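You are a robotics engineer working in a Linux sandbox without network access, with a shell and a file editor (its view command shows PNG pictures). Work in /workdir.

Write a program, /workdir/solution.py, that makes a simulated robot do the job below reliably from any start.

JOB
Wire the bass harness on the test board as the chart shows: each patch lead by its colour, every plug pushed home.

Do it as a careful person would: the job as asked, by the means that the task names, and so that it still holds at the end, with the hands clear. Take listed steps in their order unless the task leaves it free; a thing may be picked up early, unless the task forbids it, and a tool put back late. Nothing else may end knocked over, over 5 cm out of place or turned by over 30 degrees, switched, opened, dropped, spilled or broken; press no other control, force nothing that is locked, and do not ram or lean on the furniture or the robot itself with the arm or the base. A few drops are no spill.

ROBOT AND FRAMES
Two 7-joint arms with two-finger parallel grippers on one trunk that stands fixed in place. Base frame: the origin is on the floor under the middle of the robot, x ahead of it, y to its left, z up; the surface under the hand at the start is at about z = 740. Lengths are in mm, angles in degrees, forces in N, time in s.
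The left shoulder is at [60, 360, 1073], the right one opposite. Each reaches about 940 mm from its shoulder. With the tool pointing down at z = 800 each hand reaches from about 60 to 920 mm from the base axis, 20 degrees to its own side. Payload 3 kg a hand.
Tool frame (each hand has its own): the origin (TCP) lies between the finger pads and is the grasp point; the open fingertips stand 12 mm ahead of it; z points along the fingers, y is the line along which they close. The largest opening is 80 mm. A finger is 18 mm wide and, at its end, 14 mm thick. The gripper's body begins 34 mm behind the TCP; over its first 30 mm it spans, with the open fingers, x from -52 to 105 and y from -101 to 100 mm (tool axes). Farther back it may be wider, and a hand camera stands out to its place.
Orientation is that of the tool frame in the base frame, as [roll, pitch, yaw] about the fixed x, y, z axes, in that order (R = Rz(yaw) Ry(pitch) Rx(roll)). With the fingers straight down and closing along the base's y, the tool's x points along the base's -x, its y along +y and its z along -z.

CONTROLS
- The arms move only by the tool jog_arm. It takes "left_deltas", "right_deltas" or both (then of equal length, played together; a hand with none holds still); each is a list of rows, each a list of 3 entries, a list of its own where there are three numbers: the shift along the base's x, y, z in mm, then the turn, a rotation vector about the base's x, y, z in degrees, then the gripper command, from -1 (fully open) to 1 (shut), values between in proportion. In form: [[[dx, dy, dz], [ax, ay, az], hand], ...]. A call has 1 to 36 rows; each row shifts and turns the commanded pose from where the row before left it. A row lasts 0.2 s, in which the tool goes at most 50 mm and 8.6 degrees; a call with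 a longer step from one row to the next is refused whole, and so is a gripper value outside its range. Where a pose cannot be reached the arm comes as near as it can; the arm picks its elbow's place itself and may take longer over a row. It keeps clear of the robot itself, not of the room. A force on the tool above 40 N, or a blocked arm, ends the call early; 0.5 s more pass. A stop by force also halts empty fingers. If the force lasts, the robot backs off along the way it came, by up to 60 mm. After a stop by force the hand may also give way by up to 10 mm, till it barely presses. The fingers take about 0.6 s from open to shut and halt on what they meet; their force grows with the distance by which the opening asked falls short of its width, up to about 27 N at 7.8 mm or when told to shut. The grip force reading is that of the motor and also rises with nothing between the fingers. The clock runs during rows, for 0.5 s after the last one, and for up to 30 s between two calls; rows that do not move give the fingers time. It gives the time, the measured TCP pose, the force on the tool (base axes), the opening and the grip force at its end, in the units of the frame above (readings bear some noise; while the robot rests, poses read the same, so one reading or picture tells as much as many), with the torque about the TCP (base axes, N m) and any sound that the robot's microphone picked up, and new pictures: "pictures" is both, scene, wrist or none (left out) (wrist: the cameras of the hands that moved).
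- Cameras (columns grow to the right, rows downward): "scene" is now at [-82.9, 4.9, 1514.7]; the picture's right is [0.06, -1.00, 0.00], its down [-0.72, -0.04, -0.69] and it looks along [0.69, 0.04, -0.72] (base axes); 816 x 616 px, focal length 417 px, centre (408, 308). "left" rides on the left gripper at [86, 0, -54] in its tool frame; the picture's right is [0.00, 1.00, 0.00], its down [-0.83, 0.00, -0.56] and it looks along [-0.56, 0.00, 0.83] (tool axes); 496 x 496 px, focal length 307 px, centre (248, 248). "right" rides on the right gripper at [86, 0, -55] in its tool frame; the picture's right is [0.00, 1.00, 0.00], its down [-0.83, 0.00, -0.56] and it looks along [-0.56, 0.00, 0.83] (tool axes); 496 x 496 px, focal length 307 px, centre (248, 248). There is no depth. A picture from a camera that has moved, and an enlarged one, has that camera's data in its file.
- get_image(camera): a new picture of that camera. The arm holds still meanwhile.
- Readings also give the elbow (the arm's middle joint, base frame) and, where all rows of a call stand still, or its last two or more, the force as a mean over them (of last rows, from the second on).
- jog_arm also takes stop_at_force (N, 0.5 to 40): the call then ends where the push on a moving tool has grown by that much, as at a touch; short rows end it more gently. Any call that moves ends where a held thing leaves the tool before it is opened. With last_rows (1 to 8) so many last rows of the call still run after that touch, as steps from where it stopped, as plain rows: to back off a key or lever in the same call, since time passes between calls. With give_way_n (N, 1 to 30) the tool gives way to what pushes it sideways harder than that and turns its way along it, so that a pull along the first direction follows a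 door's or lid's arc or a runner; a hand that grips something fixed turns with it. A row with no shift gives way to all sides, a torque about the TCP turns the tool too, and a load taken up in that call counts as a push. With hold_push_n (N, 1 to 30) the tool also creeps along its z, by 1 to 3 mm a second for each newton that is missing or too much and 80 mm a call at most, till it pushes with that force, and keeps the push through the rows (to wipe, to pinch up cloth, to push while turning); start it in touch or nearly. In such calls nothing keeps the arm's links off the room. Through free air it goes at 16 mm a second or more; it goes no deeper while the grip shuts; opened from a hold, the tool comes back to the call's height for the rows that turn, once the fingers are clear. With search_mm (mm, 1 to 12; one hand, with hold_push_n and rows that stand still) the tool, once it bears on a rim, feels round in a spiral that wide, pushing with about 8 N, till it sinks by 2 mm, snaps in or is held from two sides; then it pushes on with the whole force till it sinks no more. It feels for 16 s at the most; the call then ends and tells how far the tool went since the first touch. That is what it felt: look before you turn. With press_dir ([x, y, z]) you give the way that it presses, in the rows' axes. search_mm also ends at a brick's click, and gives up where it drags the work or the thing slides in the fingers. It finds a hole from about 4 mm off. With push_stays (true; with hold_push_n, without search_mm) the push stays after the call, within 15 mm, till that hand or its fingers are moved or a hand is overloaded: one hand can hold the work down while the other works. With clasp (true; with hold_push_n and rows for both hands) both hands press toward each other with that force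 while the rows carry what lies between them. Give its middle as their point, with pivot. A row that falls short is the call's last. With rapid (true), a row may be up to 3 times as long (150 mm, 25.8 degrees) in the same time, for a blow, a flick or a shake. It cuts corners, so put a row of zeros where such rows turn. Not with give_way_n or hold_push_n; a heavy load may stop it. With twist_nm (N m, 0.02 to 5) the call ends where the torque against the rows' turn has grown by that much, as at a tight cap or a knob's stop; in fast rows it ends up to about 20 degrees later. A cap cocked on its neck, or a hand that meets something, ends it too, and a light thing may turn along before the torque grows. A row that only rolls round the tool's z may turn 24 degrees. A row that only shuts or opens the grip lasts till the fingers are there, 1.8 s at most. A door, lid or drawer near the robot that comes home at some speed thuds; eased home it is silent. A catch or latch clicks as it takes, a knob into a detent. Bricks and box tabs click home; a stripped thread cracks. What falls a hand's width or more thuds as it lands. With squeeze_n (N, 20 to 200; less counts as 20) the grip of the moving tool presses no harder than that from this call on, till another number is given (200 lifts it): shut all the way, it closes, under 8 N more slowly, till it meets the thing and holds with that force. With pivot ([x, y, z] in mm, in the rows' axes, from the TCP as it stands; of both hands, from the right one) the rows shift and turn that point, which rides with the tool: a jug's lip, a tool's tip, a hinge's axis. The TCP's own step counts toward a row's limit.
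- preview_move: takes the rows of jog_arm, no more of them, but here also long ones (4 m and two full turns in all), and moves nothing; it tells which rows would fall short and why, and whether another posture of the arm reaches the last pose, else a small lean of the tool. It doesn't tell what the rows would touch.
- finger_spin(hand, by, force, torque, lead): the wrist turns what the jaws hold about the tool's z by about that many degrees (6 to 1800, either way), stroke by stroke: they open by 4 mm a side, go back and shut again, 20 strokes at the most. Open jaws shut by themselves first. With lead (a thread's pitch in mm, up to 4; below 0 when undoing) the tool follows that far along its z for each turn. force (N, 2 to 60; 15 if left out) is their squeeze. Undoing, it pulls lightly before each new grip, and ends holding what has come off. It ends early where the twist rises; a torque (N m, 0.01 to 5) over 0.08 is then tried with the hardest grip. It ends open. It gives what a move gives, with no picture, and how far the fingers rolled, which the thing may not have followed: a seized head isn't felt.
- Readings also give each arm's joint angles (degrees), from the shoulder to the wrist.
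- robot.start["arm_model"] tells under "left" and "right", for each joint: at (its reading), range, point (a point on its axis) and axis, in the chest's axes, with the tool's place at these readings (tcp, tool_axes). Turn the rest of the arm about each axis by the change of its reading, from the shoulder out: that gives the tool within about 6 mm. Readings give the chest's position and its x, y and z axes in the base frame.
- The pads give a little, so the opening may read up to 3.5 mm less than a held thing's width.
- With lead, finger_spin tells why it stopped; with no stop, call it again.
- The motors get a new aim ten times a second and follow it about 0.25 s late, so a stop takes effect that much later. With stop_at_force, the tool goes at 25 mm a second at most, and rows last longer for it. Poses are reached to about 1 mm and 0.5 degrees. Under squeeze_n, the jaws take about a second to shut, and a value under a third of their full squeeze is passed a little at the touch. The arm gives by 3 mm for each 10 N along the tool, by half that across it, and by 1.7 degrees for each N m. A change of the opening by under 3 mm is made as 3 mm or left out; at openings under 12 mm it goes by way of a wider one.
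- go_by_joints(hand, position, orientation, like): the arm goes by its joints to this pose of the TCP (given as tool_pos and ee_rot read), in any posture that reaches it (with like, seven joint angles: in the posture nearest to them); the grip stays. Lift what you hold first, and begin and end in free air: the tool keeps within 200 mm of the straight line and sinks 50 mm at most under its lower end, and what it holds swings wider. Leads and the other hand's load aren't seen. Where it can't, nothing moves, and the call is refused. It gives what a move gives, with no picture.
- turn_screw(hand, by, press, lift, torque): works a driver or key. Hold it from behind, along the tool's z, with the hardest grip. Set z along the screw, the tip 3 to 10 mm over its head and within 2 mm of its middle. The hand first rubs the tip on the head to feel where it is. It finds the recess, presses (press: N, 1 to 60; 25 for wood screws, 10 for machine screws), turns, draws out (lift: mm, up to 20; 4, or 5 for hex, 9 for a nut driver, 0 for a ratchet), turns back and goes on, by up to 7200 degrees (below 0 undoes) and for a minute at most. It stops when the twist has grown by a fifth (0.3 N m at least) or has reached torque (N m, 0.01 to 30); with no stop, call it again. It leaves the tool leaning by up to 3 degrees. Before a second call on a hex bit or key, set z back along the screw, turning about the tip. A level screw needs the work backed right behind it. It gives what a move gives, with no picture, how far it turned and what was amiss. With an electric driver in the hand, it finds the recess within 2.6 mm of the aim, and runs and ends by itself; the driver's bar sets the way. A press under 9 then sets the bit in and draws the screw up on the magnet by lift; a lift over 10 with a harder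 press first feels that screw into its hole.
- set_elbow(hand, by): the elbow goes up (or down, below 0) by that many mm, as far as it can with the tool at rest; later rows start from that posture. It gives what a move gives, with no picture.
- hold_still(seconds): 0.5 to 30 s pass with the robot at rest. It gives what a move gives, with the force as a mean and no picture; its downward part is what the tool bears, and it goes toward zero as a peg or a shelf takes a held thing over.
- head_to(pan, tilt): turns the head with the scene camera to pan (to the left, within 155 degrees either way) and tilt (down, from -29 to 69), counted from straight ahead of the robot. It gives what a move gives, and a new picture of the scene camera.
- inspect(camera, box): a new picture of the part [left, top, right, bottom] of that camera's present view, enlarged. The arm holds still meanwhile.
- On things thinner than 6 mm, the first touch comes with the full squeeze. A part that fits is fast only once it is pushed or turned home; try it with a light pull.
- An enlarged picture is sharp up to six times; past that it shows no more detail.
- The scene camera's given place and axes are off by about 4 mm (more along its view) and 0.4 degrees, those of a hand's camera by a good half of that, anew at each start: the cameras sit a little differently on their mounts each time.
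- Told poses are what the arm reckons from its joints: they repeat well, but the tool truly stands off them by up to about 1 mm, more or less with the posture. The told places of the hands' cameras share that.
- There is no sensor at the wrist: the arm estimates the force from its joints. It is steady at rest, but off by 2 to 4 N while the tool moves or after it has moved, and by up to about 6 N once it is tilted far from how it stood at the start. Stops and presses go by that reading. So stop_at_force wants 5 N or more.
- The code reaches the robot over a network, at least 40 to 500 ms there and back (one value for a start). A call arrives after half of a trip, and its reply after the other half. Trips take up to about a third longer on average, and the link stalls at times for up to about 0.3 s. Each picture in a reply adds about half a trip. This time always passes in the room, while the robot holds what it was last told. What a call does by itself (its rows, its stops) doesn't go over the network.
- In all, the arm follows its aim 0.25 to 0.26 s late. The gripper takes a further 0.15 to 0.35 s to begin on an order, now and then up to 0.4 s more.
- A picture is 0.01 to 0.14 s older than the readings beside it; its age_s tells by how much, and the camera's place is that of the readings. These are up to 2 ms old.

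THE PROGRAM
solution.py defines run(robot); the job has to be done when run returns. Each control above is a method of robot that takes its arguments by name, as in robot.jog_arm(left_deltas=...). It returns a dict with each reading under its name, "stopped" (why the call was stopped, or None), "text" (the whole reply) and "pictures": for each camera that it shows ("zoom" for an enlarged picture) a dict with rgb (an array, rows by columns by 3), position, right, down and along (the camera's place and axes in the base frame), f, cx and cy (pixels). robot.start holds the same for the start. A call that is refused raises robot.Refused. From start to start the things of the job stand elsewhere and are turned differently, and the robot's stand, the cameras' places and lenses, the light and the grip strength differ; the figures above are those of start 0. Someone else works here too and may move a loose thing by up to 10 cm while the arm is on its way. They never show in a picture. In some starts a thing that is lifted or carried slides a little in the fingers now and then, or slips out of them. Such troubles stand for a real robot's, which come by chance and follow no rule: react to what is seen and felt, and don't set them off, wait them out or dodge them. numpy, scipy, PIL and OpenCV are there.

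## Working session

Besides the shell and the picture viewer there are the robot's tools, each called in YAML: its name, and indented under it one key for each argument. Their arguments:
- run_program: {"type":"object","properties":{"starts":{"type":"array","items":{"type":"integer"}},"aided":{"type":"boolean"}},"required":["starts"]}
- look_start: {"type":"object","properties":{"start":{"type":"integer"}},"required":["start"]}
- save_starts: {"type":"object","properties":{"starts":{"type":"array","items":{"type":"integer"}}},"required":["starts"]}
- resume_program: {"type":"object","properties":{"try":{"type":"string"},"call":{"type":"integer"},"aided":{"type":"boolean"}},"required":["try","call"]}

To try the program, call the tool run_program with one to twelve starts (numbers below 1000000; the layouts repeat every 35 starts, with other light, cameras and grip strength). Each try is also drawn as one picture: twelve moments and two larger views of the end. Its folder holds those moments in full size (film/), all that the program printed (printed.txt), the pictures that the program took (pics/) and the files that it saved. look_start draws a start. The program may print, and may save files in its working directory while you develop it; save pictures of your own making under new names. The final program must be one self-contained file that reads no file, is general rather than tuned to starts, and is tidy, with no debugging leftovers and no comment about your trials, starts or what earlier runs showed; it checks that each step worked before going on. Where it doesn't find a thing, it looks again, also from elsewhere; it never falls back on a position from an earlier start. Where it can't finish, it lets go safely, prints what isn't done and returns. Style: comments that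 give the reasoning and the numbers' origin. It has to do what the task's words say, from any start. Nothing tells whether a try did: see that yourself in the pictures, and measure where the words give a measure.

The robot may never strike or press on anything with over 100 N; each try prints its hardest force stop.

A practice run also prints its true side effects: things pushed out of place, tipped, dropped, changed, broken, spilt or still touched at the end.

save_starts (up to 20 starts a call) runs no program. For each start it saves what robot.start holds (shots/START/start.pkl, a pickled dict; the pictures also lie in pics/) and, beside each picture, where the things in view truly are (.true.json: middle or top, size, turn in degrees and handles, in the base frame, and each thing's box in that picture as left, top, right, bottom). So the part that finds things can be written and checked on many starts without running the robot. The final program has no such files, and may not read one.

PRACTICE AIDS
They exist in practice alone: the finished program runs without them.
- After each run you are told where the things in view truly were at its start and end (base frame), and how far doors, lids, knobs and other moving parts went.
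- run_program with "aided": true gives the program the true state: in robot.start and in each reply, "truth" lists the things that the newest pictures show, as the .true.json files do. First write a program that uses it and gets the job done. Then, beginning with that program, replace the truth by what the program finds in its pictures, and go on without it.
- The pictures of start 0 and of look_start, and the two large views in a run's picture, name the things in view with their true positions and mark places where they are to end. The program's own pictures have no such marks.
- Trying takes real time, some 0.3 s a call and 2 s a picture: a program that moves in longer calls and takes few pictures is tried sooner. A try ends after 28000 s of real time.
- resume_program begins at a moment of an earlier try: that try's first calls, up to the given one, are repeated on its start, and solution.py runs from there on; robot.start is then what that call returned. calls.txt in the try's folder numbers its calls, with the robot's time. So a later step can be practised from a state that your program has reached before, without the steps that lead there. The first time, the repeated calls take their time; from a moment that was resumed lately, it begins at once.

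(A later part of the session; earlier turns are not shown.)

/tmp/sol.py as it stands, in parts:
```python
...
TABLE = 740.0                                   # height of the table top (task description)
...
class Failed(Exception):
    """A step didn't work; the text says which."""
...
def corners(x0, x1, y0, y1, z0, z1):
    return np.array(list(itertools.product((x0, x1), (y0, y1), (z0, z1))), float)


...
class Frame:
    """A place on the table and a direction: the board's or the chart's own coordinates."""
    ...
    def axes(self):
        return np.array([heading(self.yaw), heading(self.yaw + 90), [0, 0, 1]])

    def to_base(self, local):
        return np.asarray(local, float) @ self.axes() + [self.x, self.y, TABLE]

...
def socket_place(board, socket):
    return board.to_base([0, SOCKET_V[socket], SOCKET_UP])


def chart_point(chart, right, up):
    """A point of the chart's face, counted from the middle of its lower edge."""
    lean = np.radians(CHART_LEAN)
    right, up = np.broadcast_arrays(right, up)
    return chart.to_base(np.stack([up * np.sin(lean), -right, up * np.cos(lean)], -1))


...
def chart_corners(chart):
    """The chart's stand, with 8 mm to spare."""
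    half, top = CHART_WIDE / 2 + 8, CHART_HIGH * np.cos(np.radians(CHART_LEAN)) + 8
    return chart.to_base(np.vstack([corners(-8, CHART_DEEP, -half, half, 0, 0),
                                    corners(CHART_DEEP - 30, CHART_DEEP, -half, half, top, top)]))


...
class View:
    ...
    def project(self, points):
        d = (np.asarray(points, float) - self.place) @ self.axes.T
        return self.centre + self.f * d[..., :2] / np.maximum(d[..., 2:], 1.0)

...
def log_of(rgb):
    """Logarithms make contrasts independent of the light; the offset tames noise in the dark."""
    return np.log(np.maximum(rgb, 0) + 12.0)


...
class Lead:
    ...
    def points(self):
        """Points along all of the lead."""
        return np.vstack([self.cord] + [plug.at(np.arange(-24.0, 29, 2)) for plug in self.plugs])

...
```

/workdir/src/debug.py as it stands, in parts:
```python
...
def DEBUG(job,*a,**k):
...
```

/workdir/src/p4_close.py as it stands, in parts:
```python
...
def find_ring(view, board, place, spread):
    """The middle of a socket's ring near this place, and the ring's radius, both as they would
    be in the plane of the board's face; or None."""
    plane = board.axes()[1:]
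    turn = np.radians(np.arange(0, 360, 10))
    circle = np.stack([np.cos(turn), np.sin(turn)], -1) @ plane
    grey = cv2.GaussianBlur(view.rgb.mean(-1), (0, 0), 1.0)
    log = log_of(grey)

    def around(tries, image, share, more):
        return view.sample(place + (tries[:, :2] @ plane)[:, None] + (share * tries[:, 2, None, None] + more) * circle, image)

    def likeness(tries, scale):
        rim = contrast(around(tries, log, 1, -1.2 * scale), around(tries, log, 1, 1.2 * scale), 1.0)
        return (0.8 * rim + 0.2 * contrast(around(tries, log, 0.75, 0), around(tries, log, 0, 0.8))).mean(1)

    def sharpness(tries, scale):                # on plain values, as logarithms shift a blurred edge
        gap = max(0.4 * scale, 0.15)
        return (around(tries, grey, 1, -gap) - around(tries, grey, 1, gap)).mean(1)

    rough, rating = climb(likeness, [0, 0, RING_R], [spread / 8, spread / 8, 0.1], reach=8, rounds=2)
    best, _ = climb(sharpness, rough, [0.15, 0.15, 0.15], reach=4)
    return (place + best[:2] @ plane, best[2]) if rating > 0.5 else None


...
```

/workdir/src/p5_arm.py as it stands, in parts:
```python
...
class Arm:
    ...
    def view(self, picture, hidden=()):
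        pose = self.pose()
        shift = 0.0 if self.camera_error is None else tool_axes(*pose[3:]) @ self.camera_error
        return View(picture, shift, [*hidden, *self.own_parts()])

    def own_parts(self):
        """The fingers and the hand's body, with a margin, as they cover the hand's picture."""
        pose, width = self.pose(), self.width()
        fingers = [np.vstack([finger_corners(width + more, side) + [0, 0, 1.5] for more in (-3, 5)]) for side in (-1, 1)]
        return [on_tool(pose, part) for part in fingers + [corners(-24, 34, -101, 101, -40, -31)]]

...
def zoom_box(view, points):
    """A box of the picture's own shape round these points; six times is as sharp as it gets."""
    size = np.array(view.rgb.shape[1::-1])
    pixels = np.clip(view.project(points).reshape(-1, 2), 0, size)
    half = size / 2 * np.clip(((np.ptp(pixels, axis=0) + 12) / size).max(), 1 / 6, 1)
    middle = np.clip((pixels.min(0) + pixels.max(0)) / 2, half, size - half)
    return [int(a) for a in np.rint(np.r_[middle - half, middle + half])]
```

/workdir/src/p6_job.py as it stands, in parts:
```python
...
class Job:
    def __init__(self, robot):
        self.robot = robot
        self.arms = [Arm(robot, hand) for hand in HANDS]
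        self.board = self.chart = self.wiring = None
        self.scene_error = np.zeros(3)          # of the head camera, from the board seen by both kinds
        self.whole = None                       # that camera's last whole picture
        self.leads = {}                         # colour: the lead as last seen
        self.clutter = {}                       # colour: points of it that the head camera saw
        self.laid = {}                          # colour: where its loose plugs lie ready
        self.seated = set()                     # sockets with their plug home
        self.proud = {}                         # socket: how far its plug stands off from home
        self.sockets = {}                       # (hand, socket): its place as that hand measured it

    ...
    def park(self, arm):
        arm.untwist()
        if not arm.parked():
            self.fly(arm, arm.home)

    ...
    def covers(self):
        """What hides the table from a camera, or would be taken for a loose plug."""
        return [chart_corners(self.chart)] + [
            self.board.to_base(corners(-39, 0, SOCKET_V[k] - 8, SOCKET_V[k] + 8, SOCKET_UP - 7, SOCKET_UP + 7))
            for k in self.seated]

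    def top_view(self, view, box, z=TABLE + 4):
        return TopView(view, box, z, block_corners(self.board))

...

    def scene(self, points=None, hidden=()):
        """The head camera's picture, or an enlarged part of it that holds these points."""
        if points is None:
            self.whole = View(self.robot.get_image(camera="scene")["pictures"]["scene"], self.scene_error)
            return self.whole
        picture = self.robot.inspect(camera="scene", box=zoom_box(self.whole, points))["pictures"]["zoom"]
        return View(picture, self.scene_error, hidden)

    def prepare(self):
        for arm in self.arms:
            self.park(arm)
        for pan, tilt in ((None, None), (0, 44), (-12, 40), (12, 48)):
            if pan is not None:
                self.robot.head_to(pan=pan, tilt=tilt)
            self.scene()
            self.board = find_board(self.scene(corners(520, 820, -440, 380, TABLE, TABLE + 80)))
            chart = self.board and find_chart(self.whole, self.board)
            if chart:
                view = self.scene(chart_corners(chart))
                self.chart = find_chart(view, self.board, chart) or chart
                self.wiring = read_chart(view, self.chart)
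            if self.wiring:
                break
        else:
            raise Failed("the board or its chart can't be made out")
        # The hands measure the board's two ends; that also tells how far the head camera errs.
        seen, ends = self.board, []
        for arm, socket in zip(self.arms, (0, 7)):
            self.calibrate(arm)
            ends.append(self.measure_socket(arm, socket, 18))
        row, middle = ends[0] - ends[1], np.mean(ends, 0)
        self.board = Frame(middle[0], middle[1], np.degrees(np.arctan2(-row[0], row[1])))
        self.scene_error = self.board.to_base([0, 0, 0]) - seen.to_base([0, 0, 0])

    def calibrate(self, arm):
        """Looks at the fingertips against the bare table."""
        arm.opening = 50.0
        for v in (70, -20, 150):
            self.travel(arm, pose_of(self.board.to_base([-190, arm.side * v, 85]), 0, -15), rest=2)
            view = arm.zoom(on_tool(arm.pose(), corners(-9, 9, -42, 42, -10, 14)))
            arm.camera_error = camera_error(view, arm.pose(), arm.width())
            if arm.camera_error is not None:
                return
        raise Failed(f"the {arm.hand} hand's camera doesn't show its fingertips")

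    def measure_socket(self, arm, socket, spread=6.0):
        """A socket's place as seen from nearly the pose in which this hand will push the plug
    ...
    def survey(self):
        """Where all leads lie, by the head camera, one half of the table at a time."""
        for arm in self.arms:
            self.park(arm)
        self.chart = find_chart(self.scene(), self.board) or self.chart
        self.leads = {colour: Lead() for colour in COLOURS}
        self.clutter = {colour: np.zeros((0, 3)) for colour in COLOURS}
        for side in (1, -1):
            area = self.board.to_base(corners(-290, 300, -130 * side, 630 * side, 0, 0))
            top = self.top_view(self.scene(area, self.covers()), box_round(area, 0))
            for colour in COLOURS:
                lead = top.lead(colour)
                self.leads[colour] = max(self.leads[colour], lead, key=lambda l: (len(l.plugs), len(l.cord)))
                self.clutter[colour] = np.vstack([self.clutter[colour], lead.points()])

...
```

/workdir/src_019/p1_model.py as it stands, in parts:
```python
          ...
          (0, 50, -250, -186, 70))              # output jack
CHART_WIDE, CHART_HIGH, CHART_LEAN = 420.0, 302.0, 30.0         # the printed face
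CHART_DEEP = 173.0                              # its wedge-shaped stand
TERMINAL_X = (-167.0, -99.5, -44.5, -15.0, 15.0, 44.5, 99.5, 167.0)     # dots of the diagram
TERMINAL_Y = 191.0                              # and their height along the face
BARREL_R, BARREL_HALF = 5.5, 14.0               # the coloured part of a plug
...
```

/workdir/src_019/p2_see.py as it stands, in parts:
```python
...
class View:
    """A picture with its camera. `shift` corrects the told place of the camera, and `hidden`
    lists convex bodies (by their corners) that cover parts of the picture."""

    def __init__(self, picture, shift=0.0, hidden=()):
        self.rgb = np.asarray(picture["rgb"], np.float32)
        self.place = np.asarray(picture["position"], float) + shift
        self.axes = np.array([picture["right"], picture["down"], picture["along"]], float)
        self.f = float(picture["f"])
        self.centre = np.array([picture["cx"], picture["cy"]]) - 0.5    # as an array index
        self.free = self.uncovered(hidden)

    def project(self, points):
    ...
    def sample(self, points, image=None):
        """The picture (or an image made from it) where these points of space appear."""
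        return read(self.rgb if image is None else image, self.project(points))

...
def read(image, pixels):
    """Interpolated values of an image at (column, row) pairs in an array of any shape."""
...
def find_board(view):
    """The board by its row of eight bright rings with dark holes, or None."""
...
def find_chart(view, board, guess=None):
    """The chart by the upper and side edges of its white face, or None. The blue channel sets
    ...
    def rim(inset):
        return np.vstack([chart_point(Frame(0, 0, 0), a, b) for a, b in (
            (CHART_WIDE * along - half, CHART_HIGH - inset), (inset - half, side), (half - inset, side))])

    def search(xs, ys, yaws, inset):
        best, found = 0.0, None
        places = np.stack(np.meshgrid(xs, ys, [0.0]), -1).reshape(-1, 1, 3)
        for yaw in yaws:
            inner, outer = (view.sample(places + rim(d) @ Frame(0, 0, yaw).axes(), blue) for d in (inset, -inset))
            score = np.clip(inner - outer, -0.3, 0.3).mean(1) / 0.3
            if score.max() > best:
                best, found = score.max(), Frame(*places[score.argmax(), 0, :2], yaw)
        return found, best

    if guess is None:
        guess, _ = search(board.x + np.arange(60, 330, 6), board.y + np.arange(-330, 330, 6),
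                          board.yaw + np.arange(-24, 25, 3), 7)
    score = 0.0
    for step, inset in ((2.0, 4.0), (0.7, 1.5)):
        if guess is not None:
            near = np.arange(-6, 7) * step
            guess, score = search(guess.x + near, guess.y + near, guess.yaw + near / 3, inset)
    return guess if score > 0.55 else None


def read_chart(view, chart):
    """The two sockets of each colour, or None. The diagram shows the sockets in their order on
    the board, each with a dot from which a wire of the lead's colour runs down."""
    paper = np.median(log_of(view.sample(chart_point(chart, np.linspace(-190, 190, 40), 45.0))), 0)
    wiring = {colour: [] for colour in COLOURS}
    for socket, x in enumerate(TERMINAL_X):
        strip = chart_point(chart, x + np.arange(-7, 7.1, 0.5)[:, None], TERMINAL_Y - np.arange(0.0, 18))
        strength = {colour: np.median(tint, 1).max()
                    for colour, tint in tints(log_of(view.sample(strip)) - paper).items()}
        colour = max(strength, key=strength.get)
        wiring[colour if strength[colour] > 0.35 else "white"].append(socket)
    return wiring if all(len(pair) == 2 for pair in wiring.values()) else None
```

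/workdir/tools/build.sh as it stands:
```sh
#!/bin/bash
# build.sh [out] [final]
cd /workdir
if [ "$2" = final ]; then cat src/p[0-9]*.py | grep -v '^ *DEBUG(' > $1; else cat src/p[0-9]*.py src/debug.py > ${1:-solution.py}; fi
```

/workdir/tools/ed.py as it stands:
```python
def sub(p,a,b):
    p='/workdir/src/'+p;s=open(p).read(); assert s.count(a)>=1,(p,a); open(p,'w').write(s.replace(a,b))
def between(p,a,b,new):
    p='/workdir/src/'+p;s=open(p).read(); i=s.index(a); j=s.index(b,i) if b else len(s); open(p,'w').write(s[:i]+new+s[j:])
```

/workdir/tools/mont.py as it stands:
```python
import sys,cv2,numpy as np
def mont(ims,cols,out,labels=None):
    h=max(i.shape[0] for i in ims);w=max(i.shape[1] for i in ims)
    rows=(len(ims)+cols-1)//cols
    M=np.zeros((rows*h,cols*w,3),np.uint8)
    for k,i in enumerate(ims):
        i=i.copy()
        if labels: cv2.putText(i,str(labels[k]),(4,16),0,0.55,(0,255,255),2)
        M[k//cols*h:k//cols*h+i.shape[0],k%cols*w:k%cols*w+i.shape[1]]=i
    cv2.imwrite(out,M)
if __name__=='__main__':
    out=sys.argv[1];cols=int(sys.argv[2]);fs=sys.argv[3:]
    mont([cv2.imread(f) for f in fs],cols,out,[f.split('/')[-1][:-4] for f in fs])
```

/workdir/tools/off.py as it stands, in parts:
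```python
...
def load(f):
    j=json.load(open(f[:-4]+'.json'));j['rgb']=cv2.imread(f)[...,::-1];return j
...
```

View /workdir/v/a.png

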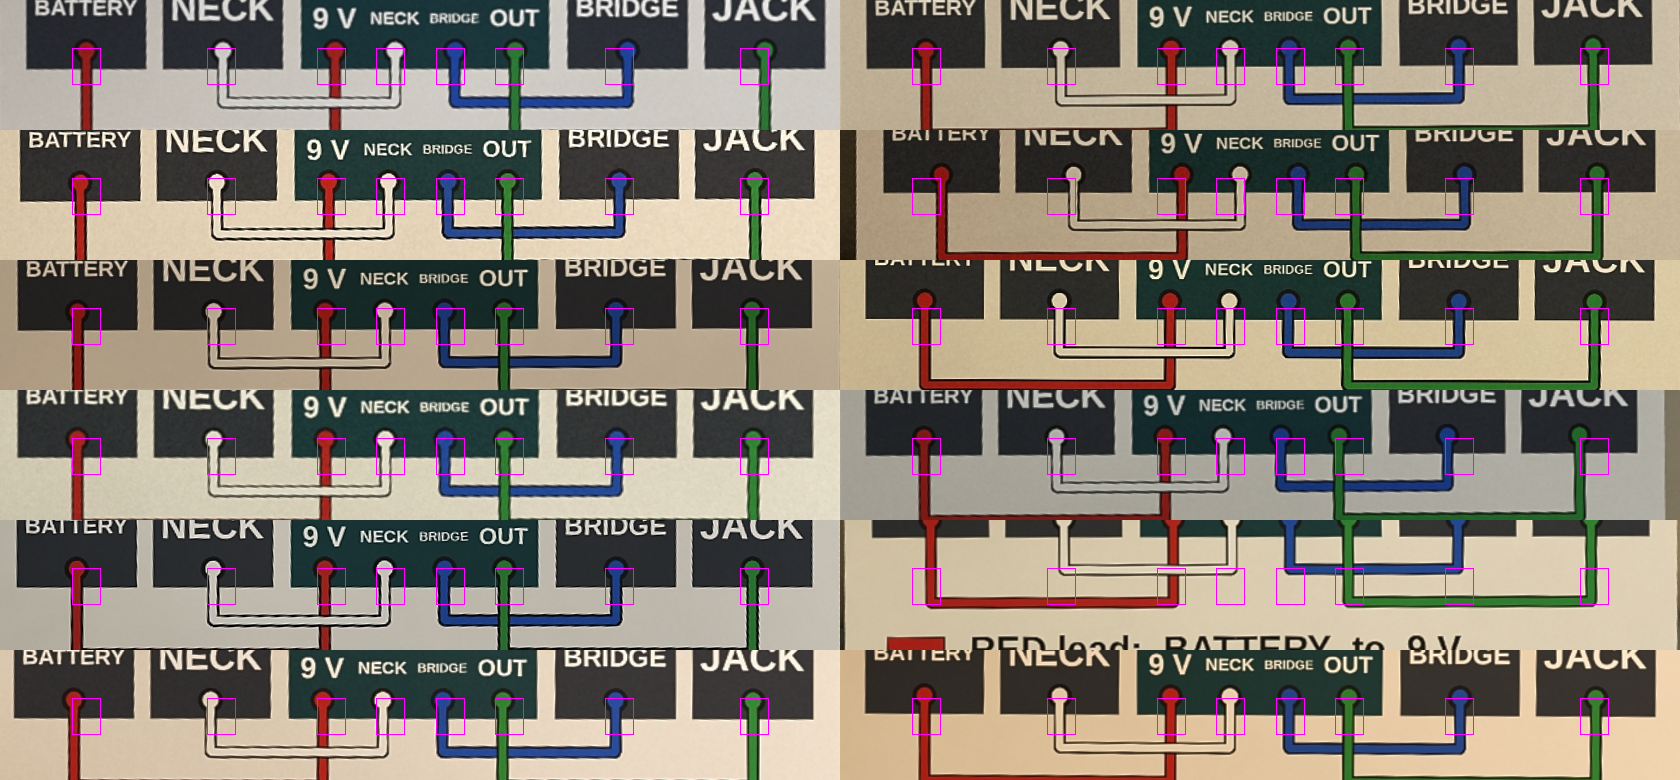

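```bash
cd /workdir; ls shots | wc -l; ls shots/0 shots/0/pics; python3 -c "
import json
j=json.load(open('shots/0/pics/000_scene.true.json'));print([x for x in (j if isinstance(j,list) else j.get('things',j)) if 'chart' in str(x)])"; cat > /tmp/e4.py <<'EOF'
import sys; sys.path.insert(0,'tools')
from ed import *
F='p2_see.py'
sub(F,'''            inner, outer = (view.sample(places + rim(d) @ Frame(0, 0, yaw).axes(), blue) for d in (inset, -inset))
            score = np.clip(inner - outer, -0.3, 0.3).mean(1) / 0.3
''','''            inner, *outer = (view.sample(places + rim(d) @ Frame(0, 0, yaw).axes(), blue)
                             for d in (inset, -inset, -inset - 10, -inset - 18))
            # Beyond a line of print comes paper again, beyond the edge none.
            score = np.clip(inner - np.max(outer, 0), -0.3, 0.3).mean(1) / 0.3
''')
sub(F,"x + np.arange(-7, 7.1, 0.5)[:, None]","x + np.arange(-12, 12.1, 0.5)[:, None]")
EOF
cat > tools/t_chart2.py <<'EOF'
exec(open('/workdir/tools/off.py').read())
import time
from multiprocessing import Pool
def one(k):
    import os
    lay=k if isinstance(k,int) else int(k.split('start')[1])%35
    j=[x for x in json.load(open('shots/%d/pics/000_scene.true.json'%lay)) if 'chart' in x['name']]
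    if not j: return None
    if isinstance(k,int):
        whole=S.View(load('shots/%d/pics/000_scene.png'%k));return None
    z=sorted(glob.glob(k+'/pics/*_zoom.png'))[:2];w=sorted(glob.glob(k+'/pics/*_scene.png'))[1]
    whole=S.View(load(w));board=S.find_board(S.View(load(z[0])));t=time.time();chart=S.find_chart(whole,board);t=time.time()-t
    if chart is None: return k+' none'
    view=S.View(load(z[1]));c2=S.find_chart(view,board,chart)
    m=np.array(j[0].get('middle',j[0].get('top')))
    e=lambda c:np.round(c.to_base([86.5,0,0])[:2]-m[:2]) if c else None
    return '%s %s %s %s %.1fs'%(k[5:],e(chart),e(c2),S.read_chart(view,c2 or chart) is not None,t)
rs=[r for r in sorted(glob.glob('runs/0[12][0-9]_start*')) if int(r[5:8])>=18 and int(r[5:8]) not in (21,22)]
with Pool(2) as p:
    for o in p.map(one,rs):
        if o: print(o)
EOF
python3 tools/t_chart2.py > /tmp/a.txt; python3 /tmp/e4.py; python3 tools/t_chart2.py > /tmp/b.txt; paste /tmp/a.txt /tmp/b.txt
```

```text
35
shots/0:
pics
start.pkl

shots/0/pics:
000_left.json
000_left.png
000_left.true.json
000_right.json
000_right.png
000_right.true.json
000_scene.json
000_scene.png
000_scene.true.json
[]multiprocessing.pool.RemoteTraceback: 
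"""
Traceback (most recent call last):
  File "/workdir/tools/t_chart2.py", line 7, in one
    j=[x for x in json.load(open('shots/%d/pics/000_scene.true.json'%lay)) if 'chart' in x['name']]
                                                                                         ~^^^^^^^^
TypeError: string indices must be integers, not 'str'
"""

The above exception was the direct cause of the following exception:

Traceback (most recent call last):
  File "/workdir/tools/t_chart2.py", line 20, in <module>
    for o in p.map(one,rs):
             ~~~~~^^^^^^^^
TypeError: string indices must be integers, not 'str'
multiprocessing.pool.RemoteTraceback: 
"""
Traceback (most recent call last):
  File "/workdir/tools/t_chart2.py", line 7, in one
    j=[x for x in json.load(open('shots/%d/pics/000_scene.true.json'%lay)) if 'chart' in x['name']]
                                                                                         ~^^^^^^^^
TypeError: string indices must be integers, not 'str'
"""

The above exception was the direct cause of the following exception:

Traceback (most recent call last):
  File "/workdir/tools/t_chart2.py", line 20, in <module>
    for o in p.map(one,rs):
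             ~~~~~^^^^^^^^
TypeError: string indices must be integers, not 'str'
```

```bash
cd /workdir; head -c 500 shots/0/pics/000_scene.true.json; echo; grep -l chart shots/*/pics/*.true.json | wc -l; python3 - <<'EOF'
import json,glob
for f in glob.glob('/workdir/shots/26/pics/*.true.json'):
    j=json.load(open(f));print(f,[ (k,type(v)) for k,v in j.items()][:4])
    for k,v in j.items():
        if isinstance(v,list): print([x for x in v if 'chart' in str(x)])
EOF
```

```text
{"time_s": 0.0, "things": [{"name": "red patch lead", "centre": [743.0, 343.0, 743.0], "corners": [[678.0, 355.0, 742.0], [681.0, 324.0, 742.0], [824.0, 327.0, 745.0], [823.0, 365.0, 745.0]], "top_z": 746.0, "box": [292, 261, 316, 300]}, {"name": "red plug", "centre": [844.0, 365.0, 746.0], "size": [11.0, 11.0, 46.0], "yaw": -88.0, "tilt": 90, "foot_top_z": [740.0, 751.0], "box": [301, 251, 307, 262]}, {"name": "red plug", "centre": [845.0, 327.0, 746.0], "size": [11.0, 11.0, 46.0], "yaw": -88.0
42
/workdir/shots/26/pics/000_scene.true.json [('time_s', <class 'float'>), ('things', <class 'list'>)]
[{'name': 'wiring chart', 'centre': [884.0, 50.0, 873.0], 'size': [420.0, 173.0, 265.0], 'yaw': -91.0, 'tilt': 0, 'foot_top_z': [740.0, 1005.0], 'box': [332, 204, 466, 301]}]
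/workdir/shots/26/pics/000_right.true.json [('time_s', <class 'float'>), ('things', <class 'list'>)]
[{'name': 'wiring chart', 'centre': [884.0, 50.0, 873.0], 'size': [420.0, 173.0, 265.0], 'yaw': -91.0, 'tilt': 0, 'foot_top_z': [740.0, 1005.0], 'box': [261, 314, 496, 488]}]
/workdir/shots/26/pics/000_left.true.json [('time_s', <class 'float'>), ('things', <class 'list'>)]
[{'name': 'wiring chart', 'centre': [884.0, 50.0, 873.0], 'size': [420.0, 173.0, 265.0], 'yaw': -91.0, 'tilt': 0, 'foot_top_z': [740.0, 1005.0], 'box': [0, 261, 270, 479]}]
```

```bash
cd /workdir; python3 - <<'EOF'
s=open('tools/t_chart2.py').read()
s=s.replace("""j=[x for x in json.load(open('shots/%d/pics/000_scene.true.json'%lay)) if 'chart' in x['name']]
    if not j: return None""","""j=[x for f in glob.glob('shots/%d/pics/*.true.json'%lay) for x in json.load(open(f))['things'] if 'chart' in x['name']] or [{'centre':[0,0,0]}]""")
s=s.replace("j[0].get('middle',j[0].get('top'))","j[0]['centre']")
open('tools/t_chart2.py','w').write(s)
EOF
python3 tools/t_chart2.py > /tmp/b.txt; cp src/p2_see.py /tmp/p2new.py; cp src_019/p2_see.py /tmp/p2old.py; diff /tmp/p2old.py /tmp/p2new.py | head -30; cp /tmp/p2old.py src/p2_see.py;  python3 tools/t_chart2.py > /tmp/a.txt; cp /tmp/p2new.py src/p2_see.py; paste /tmp/a.txt /tmp/b.txt
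```

```text
112,113c112,115
<             inner, outer = (view.sample(places + rim(d) @ Frame(0, 0, yaw).axes(), blue) for d in (inset, -inset))
<             score = np.clip(inner - outer, -0.3, 0.3).mean(1) / 0.3
---
>             inner, *outer = (view.sample(places + rim(d) @ Frame(0, 0, yaw).axes(), blue)
>                              for d in (inset, -inset, -inset - 10, -inset - 18))
>             # Beyond a line of print comes paper again, beyond the edge none.
>             score = np.clip(inner - np.max(outer, 0), -0.3, 0.3).mean(1) / 0.3
135c137
<         strip = chart_point(chart, x + np.arange(-7, 7.1, 0.5)[:, None], TERMINAL_Y - np.arange(0.0, 18))
---
>         strip = chart_point(chart, x + np.arange(-12, 12.1, 0.5)[:, None], TERMINAL_Y - np.arange(0.0, 18))
018_start0 [934. -66.] [936. -69.] True 0.3s	018_start0 [934. -66.] [936. -69.] True 0.7s
018_start12 [ 921. -195.] [ 922. -194.] True 0.3s	018_start12 [ 921. -195.] [ 922. -194.] True 0.7s
018_start19 [ 953. -140.] [ 954. -141.] True 0.3s	018_start19 [ 953. -140.] [ 954. -141.] True 0.7s
018_start2 [ 936. -193.] [ 939. -191.] True 0.3s	018_start2 [ 936. -193.] [ 938. -191.] True 0.7s
019_start38 [-1. -1.] [-1. -1.] True 0.3s	019_start38 [-0. -1.] [-1. -1.] True 0.7s
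019_start42 [-4.  4.] [-4.  5.] True 0.3s	019_start42 [-4.  4.] [-5.  5.] True 0.7s
019_start47 [ 915. -196.] [ 915. -198.] True 0.3s	019_start47 [ 914. -197.] [ 915. -198.] True 0.7s
019_start53 [ 991. -181.] [ 989. -181.] True 0.3s	019_start53 [ 991. -181.] [ 989. -181.] True 0.7s
019_start54 [ 958. -162.] [ 965. -159.] True 0.3s	019_start54 [ 958. -162.] [ 965. -159.] True 0.7s
019_start55 [11.  7.] [11.  4.] True 0.3s	019_start55 [11.  7.] [11.  4.] True 0.7s
019_start61 [-7. -8.] [-7. -7.] True 0.4s	019_start61 [-6. -7.] [-7. -7.] True 0.7s
019_start62 [10.  7.] [8. 8.] True 0.3s	019_start62 [10.  7.] [10.  7.] True 0.7s
019_start64 [907. 141.] [906. 142.] True 0.3s	019_start64 [907. 141.] [906. 142.] True 0.7s
019_start66 [-12.  -4.] [-11.  -5.] True 0.4s	019_start66 [-12.  -5.] [-10.  -5.] True 0.7s
019_start67 [ 995. -180.] [ 993. -178.] True 0.3s	019_start67 [ 995. -180.] [ 993. -178.] True 0.7s
019_start69 [907. -16.] [905. -21.] True 0.3s	019_start69 [907. -16.] [905. -21.] True 0.7s
020_start1 [ 963. -107.] [ 963. -107.] True 0.3s	020_start1 [ 963. -107.] [ 963. -107.] True 0.7s
020_start5 [ 972. -155.] [ 972. -154.] True 0.3s	020_start5 [ 972. -155.] [ 972. -154.] True 0.7s
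020_start9 [936.  63.] [937.  62.] True 0.3s	020_start9 [936.  63.] [937.  62.] True 0.7s
023_start101 [25. -3.] [23. -3.] True 0.3s	023_start101 [25. -3.] [23. -3.] True 0.7s
023_start102 [ 978. -180.] [ 977. -180.] True 0.4s	023_start102 [ 978. -180.] [ 977. -180.] True 0.6s
023_start104 [908. -12.] [910. -13.] True 0.4s	023_start104 [908. -12.] [910. -13.] True 0.7s
023_start73 [-4. -3.] [-8. -0.] True 0.3s	023_start73 [-5. -3.] [-8. -8.] True 0.7s
023_start79 [944.  57.] [946.  55.] True 0.3s	023_start79 [944.  57.] [946.  55.] True 0.6s
023_start82 [ 934. -198.] [ 928. -198.] True 0.4s	023_start82 [ 934. -198.] [ 928. -198.] True 0.7s
023_start88 [ 998. -178.] [ 996. -183.] True 0.3s	023_start88 [ 998. -178.] [ 996. -183.] True 0.7s
023_start89 [ 942. -145.] [ 942. -150.] True 0.4s	023_start89 [ 942. -145.] [ 942. -149.] True 0.7s
023_start90 [13.  3.] [11. -2.] True 0.4s	023_start90 [13.  3.] [11. -2.] True 0.7s
023_start96 [-24.   7.] [-16.   6.] False 0.3s	runs/023_start96 none
023_start97 [13.  3.] [12. -3.] True 0.3s	023_start97 [13.  3.] [12. -3.] True 0.7s
023_start99 [910. 144.] [908. 144.] True 0.3s	023_start99 [910. 144.] [908. 144.] True 0.7s
```

```bash
cd /workdir; python3 - <<'EOF'
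exec(open('/workdir/tools/off.py').read())
k='runs/023_start96'
whole=S.View(load(k+'/pics/004_scene.png'));board=S.find_board(S.View(load(k+'/pics/005_zoom.png')));print(board,whole.f,whole.place)
true=S.Frame(884-86.5,50+1.5,-1)
out=[]
for v in (whole,S.View(load(k+'/pics/006_zoom.png'))):
    im=np.ascontiguousarray(v.rgb[...,::-1].astype(np.uint8));sc=4 if v is whole else 1
    P=v.project(S.chart_point(true,np.array([-210,210,210,-210.]),np.array([0,0,302,302.])))
    im=cv2.resize(im,None,fx=sc,fy=sc,interpolation=cv2.INTER_CUBIC);cv2.polylines(im,[np.rint((P+.5)*sc).astype(np.int32)],True,(255,0,255),1)
    if sc>1: c=((P.mean(0))*sc).astype(int);im=im[c[1]-308:c[1]+308,c[0]-408:c[0]+408]
    out.append(cv2.resize(im,(816,616)))
    blue=S.log_of(cv2.GaussianBlur(v.rgb[...,2],(0,0),.8))
    print(np.round(v.sample(S.chart_point(true,-100.,np.arange(270,330,3.)),blue),2))
cv2.imwrite('v/a.png',np.hstack(out))
EOF
```

```text
Frame(x=np.float64(711.0), y=np.float64(41.0), yaw=np.float64(0.3999999999999275)) 322.8 [-8.0000e+01  1.4000e+00  1.5194e+03]
[5.18 5.18 5.18 5.17 5.18 5.19 5.17 5.01 4.82 4.79 4.82 4.91 5.05 5.16
 5.18 5.15 5.03 4.73 4.54 4.5 ]
[5.17 5.17 5.17 5.17 5.17 5.17 5.17 5.17 4.21 3.58 3.41 4.56 5.17 5.16
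 5.16 5.16 5.16 4.43 4.46 4.49]
```

View /workdir/v/a.png

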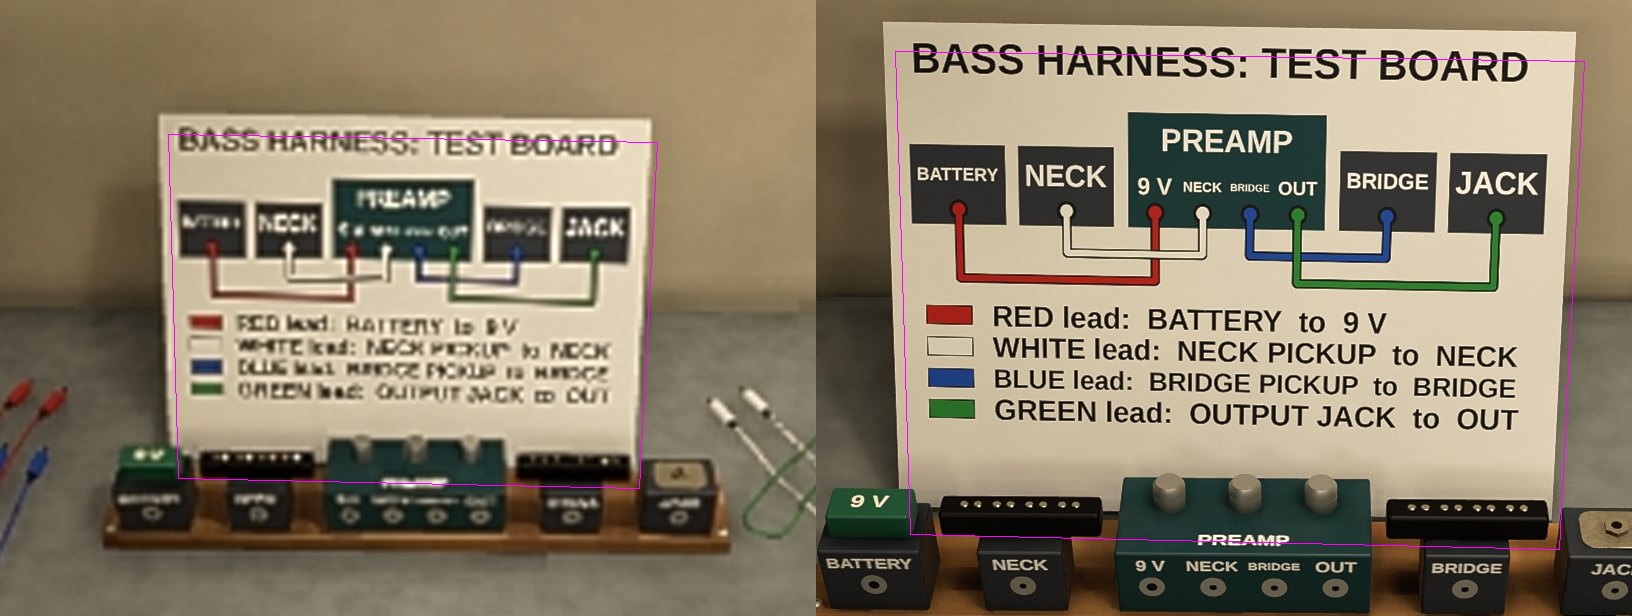

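```bash
cd /workdir; cat > /tmp/e5.py <<'EOF'
import sys; sys.path.insert(0,'tools')
from ed import *
F='p2_see.py'
sub(F,'''    """A picture with its camera. `shift` corrects the told place of the camera, and `hidden`
    lists convex bodies (by their corners) that cover parts of the picture."""

    def __init__(self, picture, shift=0.0, hidden=()):''','''    """A picture with its camera. `hidden` lists convex bodies (by their corners) that cover
    parts of the picture; `shift` and `turn` correct the camera's told place and axes."""

    def __init__(self, picture, hidden=(), shift=0.0, turn=Rotation.identity()):''')
sub(F,'''self.axes = np.array([picture["right"], picture["down"], picture["along"]], float)''','''self.axes = turn.apply(np.array([picture["right"], picture["down"], picture["along"]], float))''')
sub('p5_arm.py',"View(picture, shift, [*hidden, *self.own_parts()])","View(picture, [*hidden, *self.own_parts()], shift)")
sub('p4_close.py',"[spread / 8, spread / 8, 0.1], reach=8","[spread / 8, spread / 8, spread / 60], reach=8")
F='p6_job.py'
sub(F,"self.scene_error = np.zeros(3)          #","self.scene_error = Rotation.identity()  #")
between(F,"    def scene(self, points=None, hidden=()):","    def calibrate(self, arm):",'''    def scene(self):
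        """The head camera's picture, with the arms out of the way."""
        for arm in self.arms:
            self.park(arm)
        self.whole = View(self.robot.get_image(camera="scene")["pictures"]["scene"], turn=self.scene_error)
        return self.whole

    def scene_part(self, points, hidden=()):
        """The enlarged part of that picture that holds these points."""
        picture = self.robot.inspect(camera="scene", box=zoom_box(self.whole, points))["pictures"]["zoom"]
        return View(picture, hidden, turn=self.scene_error)

    def scenes(self, sought):
        """That picture, and then others with the head turned, for as long as something is sought."""
        yield self.scene()
        for pan, tilt in ((-12, 40), (12, 48), (0, 44)):
            self.robot.head_to(pan=pan, tilt=tilt)
            yield self.scene()
        raise Failed(f"the {sought} can't be made out")

    def prepare(self):
        for whole in self.scenes("board"):
            self.board = find_board(self.scene_part(corners(520, 820, -440, 380, TABLE, TABLE + 80)))
            if self.board:
                break
        # The hands measure the board's two ends. That also tells how the head camera sits
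        # askew; one degree of that is 20 mm on the table.
        seen, ends = [socket_place(self.board, socket) for socket in (0, 7)], []
        for arm, socket in zip(self.arms, (0, 7)):
            self.calibrate(arm)
            ends.append(self.measure_socket(arm, socket, 24))
        row, middle = ends[0] - ends[1], np.mean(ends, 0)
        self.board = Frame(middle[0], middle[1], np.degrees(np.arctan2(-row[0], row[1])))
        true = [socket_place(self.board, socket) for socket in (0, 7)]
        self.scene_error = Rotation.align_vectors(true - whole.place, seen - whole.place)[0]
        DEBUG(self, "prepared", self.board.x, self.board.y, self.board.yaw, np.mean(true, 0) - np.mean(seen, 0), self.scene_error.as_rotvec(degrees=True))
        for whole in self.scenes("chart"):
            chart = find_chart(whole, self.board)
            if chart:
                view = self.scene_part(chart_corners(chart))
                self.chart = find_chart(view, self.board, chart) or chart
                self.wiring = read_chart(view, self.chart)
            if self.wiring:
                break

''')
sub(F,'''        for arm in self.arms:
            self.park(arm)
        self.chart = find_chart(self.scene(), self.board) or self.chart''','''        self.chart = find_chart(self.scene(), self.board) or self.chart''')
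sub(F,"self.top_view(self.scene(area, self.covers())","self.top_view(self.scene_part(area, self.covers())")
EOF
python3 /tmp/e5.py; grep -n "View(" src/*.py | grep -v TopView; cat > tools/t_chart2.py <<'EOF'
exec(open('/workdir/tools/off.py').read())
import time,pickle
from multiprocessing import Pool
from scipy.spatial.transform import Rotation
def one(k):
    lay=int(k.split('start')[1])%35
    j=[x for f in glob.glob('shots/%d/pics/*.true.json'%lay) for x in json.load(open(f))['things'] if 'chart' in x['name']] or [{'centre':[0,0,0]}]
    z=sorted(glob.glob(k+'/pics/*_zoom.png'))[:2];w=sorted(glob.glob(k+'/pics/*_scene.png'))[1]
    whole=S.View(load(w));seen=S.find_board(S.View(load(z[0])))
    h=glob.glob(k+'/h*pkl');board=S.Frame(*pickle.load(open(h[0],'rb')).get('board',(seen.x,seen.y,seen.yaw))) if h else S.Frame(692.5,35,0)
    R=Rotation.align_vectors([S.socket_place(board,s) for s in (0,7)]-whole.place,[S.socket_place(seen,s) for s in (0,7)]-whole.place)[0]
    whole=S.View(load(w),turn=R);chart=S.find_chart(whole,board)
    if chart is None: return k+' none'
    view=S.View(load(z[1]),turn=R);c2=S.find_chart(view,board,chart)
    m=np.array(j[0]['centre'])
    e=lambda c:np.round(c.to_base([86.5,0,0])[:2]-m[:2]) if c else None
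    return '%s %s %s %s %s'%(k[5:],e(chart),e(c2),S.read_chart(view,c2 or chart) is not None,R.as_rotvec(degrees=True).round(1))
rs=[r for r in sorted(glob.glob('runs/0[12][0-9]_start*')) if int(r[5:8]) in (19,20,23)]
with Pool(2) as p:
    for o in p.map(one,rs):
        if o: print(o)
EOF
python3 tools/t_chart2.py
```

```text
src/p5_arm.py:186:        return View(picture, [*hidden, *self.own_parts()], shift)
src/p5_arm.py:202:        whole = View(dict(rgb=np.zeros((496, 496, 3)), position=on_tool(pose, [86, 0, -54]),
src/p6_job.py:106:        self.whole = View(self.robot.get_image(camera="scene")["pictures"]["scene"], turn=self.scene_error)
src/p6_job.py:112:        return View(picture, hidden, turn=self.scene_error)
019_start38 [ 2. -1.] [ 1. -2.] True [ 0.2 -0.1 -0.2]
019_start42 [ 5. -1.] [ 5. -1.] True [-0.2 -0.2 -0.1]
019_start47 [ 933. -197.] [ 932. -196.] True [ 0.1 -0.4  0.2]
019_start53 [ 991. -184.] [ 987. -184.] True [-0.  -0.  -0.1]
runs/019_start54 none
019_start55 [ 9. -0.] [10. -4.] True [-0.3  0.  -0.3]
019_start61 [1. 1.] [1. 2.] True [-0.2 -0.2  0.7]
019_start62 [ 6. -0.] [4. 0.] True [-0.3  0.1 -0.3]
019_start64 [904. 142.] [904. 144.] True [-0.1  0.   0.2]
019_start66 [ 6. -1.] [6. 0.] True [-0.1 -0.4  0.4]
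019_start67 [ 991. -168.] [ 991. -166.] True [0.4 0.  0.4]
019_start69 [906. -17.] [905. -22.] True [ 0.3  0.  -0.2]
020_start1 [ 970. -104.] [ 969. -103.] True [-0.1 -0.1  0.3]
020_start5 [ 968. -155.] [ 969. -155.] True [-0.1  0.1 -0. ]
020_start9 [936.  61.] [938.  59.] True [-0.  -0.  -0.1]
023_start101 [8. 1.] [7. 1.] True [0.4 0.4 0.1]
023_start102 [ 989. -169.] [ 987. -169.] True [ 0.3 -0.2  0.4]
023_start104 [902. -20.] [901. -19.] True [-0.3  0.2 -0.2]
023_start73 [-1. -0.] [-3.  1.] True [ 0.1 -0.1  0.1]
023_start79 [933.  61.] [931.  62.] True [0.4 0.3 0. ]
023_start82 [ 932. -198.] [ 932. -197.] True [ 0.2  0.  -0.1]
023_start88 [ 989. -182.] [ 985. -182.] True [-0.1  0.1 -0.2]
023_start89 [ 966. -153.] [ 965. -153.] True [-0.1 -0.5 -0.2]
023_start90 [9. 0.] [10. -3.] True [-0.1  0.1  0. ]
023_start96 [ 7. -1.] [ 5. -0.] True [-0.   0.7 -0.4]
023_start97 [10.  2.] [ 9. -3.] True [-0.   0.1 -0. ]
023_start99 [908. 144.] [907. 144.] True [ 0.3  0.1 -0.2]
```

```bash
cd /workdir; sed -i 's/CHART_WIDE, CHART_HIGH, CHART_LEAN = 420.0, 302.0, 30.0/CHART_WIDE, CHART_HIGH, CHART_LEAN = 420.0, 305.0, 30.0/; s/TERMINAL_Y = 191.0/TERMINAL_Y = 194.0/' src/p1_model.py; sed -i 's/    return guess if score > 0.55 else None/    DEBUG(None, "chart", int(100 * score)); SC.append(round(float(score),2))\n    SC.append(round(float(score),2))\n    return guess if score > 0.55 else None/' src/p2_see.py; sed -i 's/^def one(k):/def one(k):\n    S.SC=[]/; s/return k+. none./return k+" none "+str(S.SC)/; s/R.as_rotvec(degrees=True).round(1))$/S.SC)/' tools/t_chart2.py; python3 tools/t_chart2.py; sed -i '/SC.append/d' src/p2_see.py; python3 - <<'EOF'
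import cv2,glob
k='/workdir/runs/019_start54'
a=[cv2.resize(cv2.imread(f),(816,616)) for f in (sorted(glob.glob(k+'/pics/*_scene.png'))[1],sorted(glob.glob(k+'/pics/*_zoom.png'))[1])]
import numpy as np;cv2.imwrite('/workdir/v/a.png',np.hstack(a))
EOF
```

```text
019_start38 [-4. -1.] [-3. -2.] True [0.98, 0.94]
019_start42 [-1. -1.] [-1. -0.] True [0.92, 1.0]
019_start47 [ 927. -196.] [ 927. -195.] True [0.95, 0.99]
019_start53 [ 983. -184.] [ 983. -183.] True [0.81, 0.99]
019_start54 [ 964. -152.] [ 969. -156.] True [0.57, 0.67]
019_start55 [ 2. -1.] [ 1. -1.] True [0.88, 0.92]
019_start61 [-5.  2.] [-5.  3.] True [0.83, 0.65]
019_start62 [1. 0.] [-1.  0.] True [0.9, 1.0]
019_start64 [898. 143.] [897. 143.] True [0.9, 1.0]
019_start66 [ 0. -1.] [-1.  1.] True [0.83, 1.0]
019_start67 [ 984. -169.] [ 983. -168.] True [0.73, 0.96]
019_start69 [899. -19.] [897. -19.] True [0.71, 0.75]
020_start1 [ 963. -103.] [ 963. -103.] True [0.88, 1.0]
020_start5 [ 964. -155.] [ 962. -154.] True [0.89, 1.0]
020_start9 [931.  61.] [929.  61.] True [0.83, 0.96]
023_start101 [2. 1.] [2. 1.] True [0.83, 1.0]
023_start102 [ 983. -169.] [ 982. -168.] True [0.87, 0.93]
023_start104 [896. -20.] [896. -19.] True [0.84, 1.0]
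023_start73 [-7. -1.] [-10.  -5.] True [0.84, 0.64]
023_start79 [927.  62.] [926.  62.] True [0.9, 1.0]
023_start82 [ 927. -197.] [ 928. -196.] True [0.98, 1.0]
023_start88 [ 983. -182.] [ 983. -182.] True [0.71, 0.97]
023_start89 [ 960. -152.] [ 959. -151.] True [0.78, 1.0]
023_start90 [ 2. -0.] [1. 0.] True [0.83, 0.96]
023_start96 [ 0. -1.] [ 0. -1.] True [0.82, 1.0]
023_start97 [3. 1.] [ 3. -1.] True [0.67, 0.67]
023_start99 [902. 143.] [900. 143.] True [0.93, 1.0]
```

View /workdir/v/a.png

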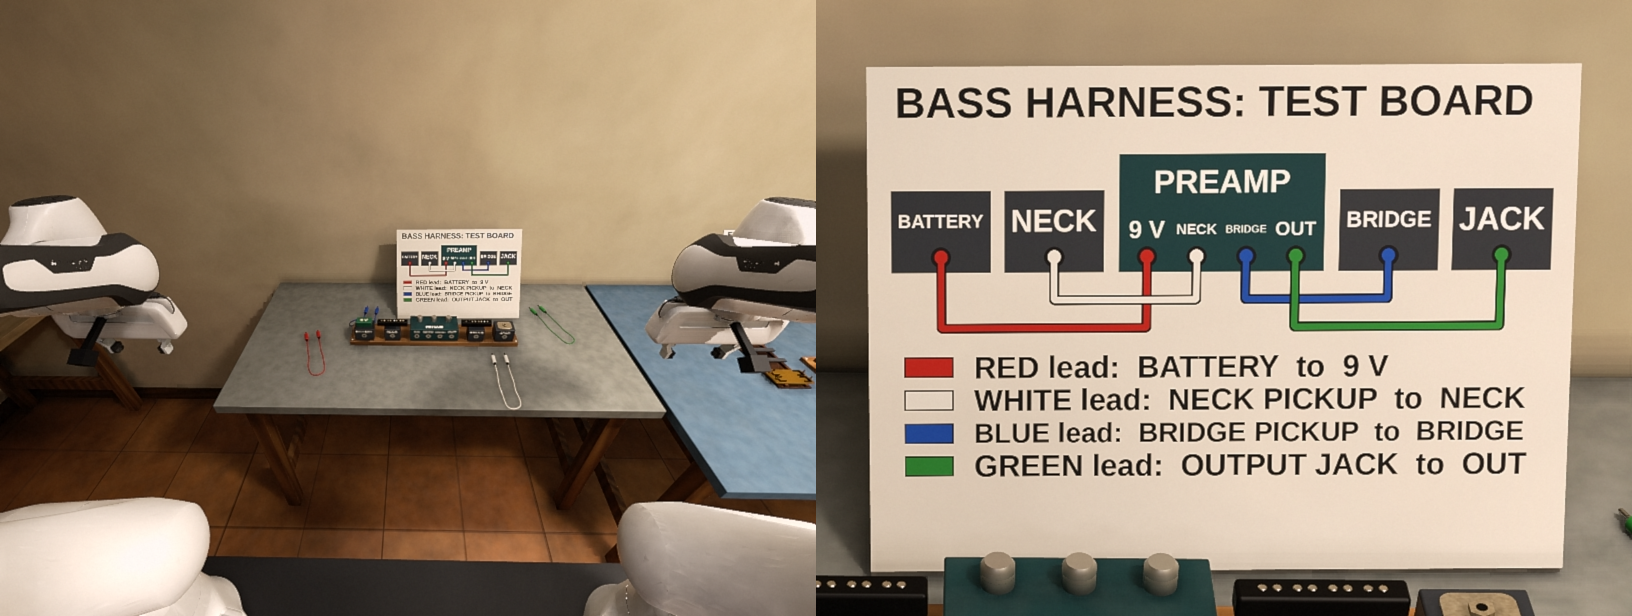

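```bash
cd /workdir; cat > /tmp/e6.py <<'EOF'
import sys; sys.path.insert(0,'tools')
from ed import *
F='p2_see.py'
between(F,"    def search(xs, ys, yaws, inset):","def read_chart(view, chart):",'''    def edges(places, yaw, inset):
        # Beyond a line of print comes paper again, beyond the edge none.
        inner, *outer = (view.sample(places + rim(d) @ Frame(0, 0, yaw).axes(), blue)
                         for d in (inset, -inset, -inset - 10, -inset - 18))
        return np.clip(inner - np.max(outer, 0), -0.3, 0.3).mean(1) / 0.3

    def search(xs, ys, yaws, insets):
        best, found = 0.0, None
        places = np.stack(np.meshgrid(xs, ys, [0.0]), -1).reshape(-1, 1, 3)
        for yaw in yaws:
            score = np.mean([edges(places, yaw, inset) for inset in insets], 0)
            if score.max() > best:
                best, found = score.max(), Frame(*places[score.argmax(), 0, :2], yaw)
        return found, best

    if guess is None:
        guess, _ = search(board.x + np.arange(60, 330, 6), board.y + np.arange(-330, 330, 6),
                          board.yaw + np.arange(-24, 25, 3), [7.0])
    score = 0.0
    for step in (2.0, 0.7):
        if guess is not None:
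            near = np.arange(-6, 7) * step
            guess, score = search(guess.x + near, guess.y + near, guess.yaw + near / 3, [1.5, 3.0, 5.0])
    return guess if score > 0.5 else None


''')
EOF
python3 /tmp/e6.py; sed -i 's/    return guess if score > 0.5 else None/    SC.append(round(float(score),2))\n    return guess if score > 0.5 else None/' src/p2_see.py;  python3 tools/t_chart2.py; sed -i '/SC.append/d' src/p2_see.py; grep -c SC src/p2_see.py
```

```text
019_start38 [-4. -2.] [-2. -2.] True [0.99, 1.0]
019_start42 [-1. -1.] [-1. -0.] True [0.97, 1.0]
019_start47 [ 927. -197.] [ 927. -196.] True [0.99, 1.0]
019_start53 [ 983. -185.] [ 983. -183.] True [0.94, 1.0]
019_start54 [ 965. -153.] [ 967. -154.] True [0.8, 0.82]
019_start55 [ 2. -1.] [ 1. -1.] True [0.96, 0.98]
019_start61 [-5.  2.] [-5.  2.] True [0.94, 0.88]
019_start62 [ 0. -1.] [-1.  1.] True [0.97, 1.0]
019_start64 [898. 142.] [897. 143.] True [0.97, 1.0]
019_start66 [ 1. -1.] [-1. -0.] True [0.95, 1.0]
019_start67 [ 983. -169.] [ 983. -168.] True [0.91, 1.0]
019_start69 [899. -19.] [898. -19.] True [0.9, 0.91]
020_start1 [ 964. -103.] [ 961. -102.] True [0.96, 1.0]
020_start5 [ 963. -156.] [ 962. -154.] True [0.97, 1.0]
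020_start9 [929.  60.] [928.  61.] True [0.95, 0.99]
023_start101 [2. 1.] [1. 1.] True [0.95, 1.0]
023_start102 [ 982. -169.] [ 982. -168.] True [0.96, 1.0]
023_start104 [897. -20.] [896. -19.] True [0.95, 1.0]
023_start73 [-7. -0.] [-7. -3.] True [0.95, 0.75]
023_start79 [927.  61.] [926.  62.] True [0.97, 1.0]
023_start82 [ 926. -197.] [ 928. -196.] True [0.99, 1.0]
023_start88 [ 984. -182.] [ 982. -182.] True [0.9, 1.0]
023_start89 [ 959. -153.] [ 957. -151.] True [0.93, 1.0]
023_start90 [ 2. -0.] [ 0. -0.] True [0.94, 1.0]
023_start96 [ 1. -2.] [-0. -1.] True [0.95, 1.0]
023_start97 [2. 1.] [1. 1.] True [0.87, 0.86]
023_start99 [902. 143.] [900. 143.] True [0.98, 1.0]
0
```

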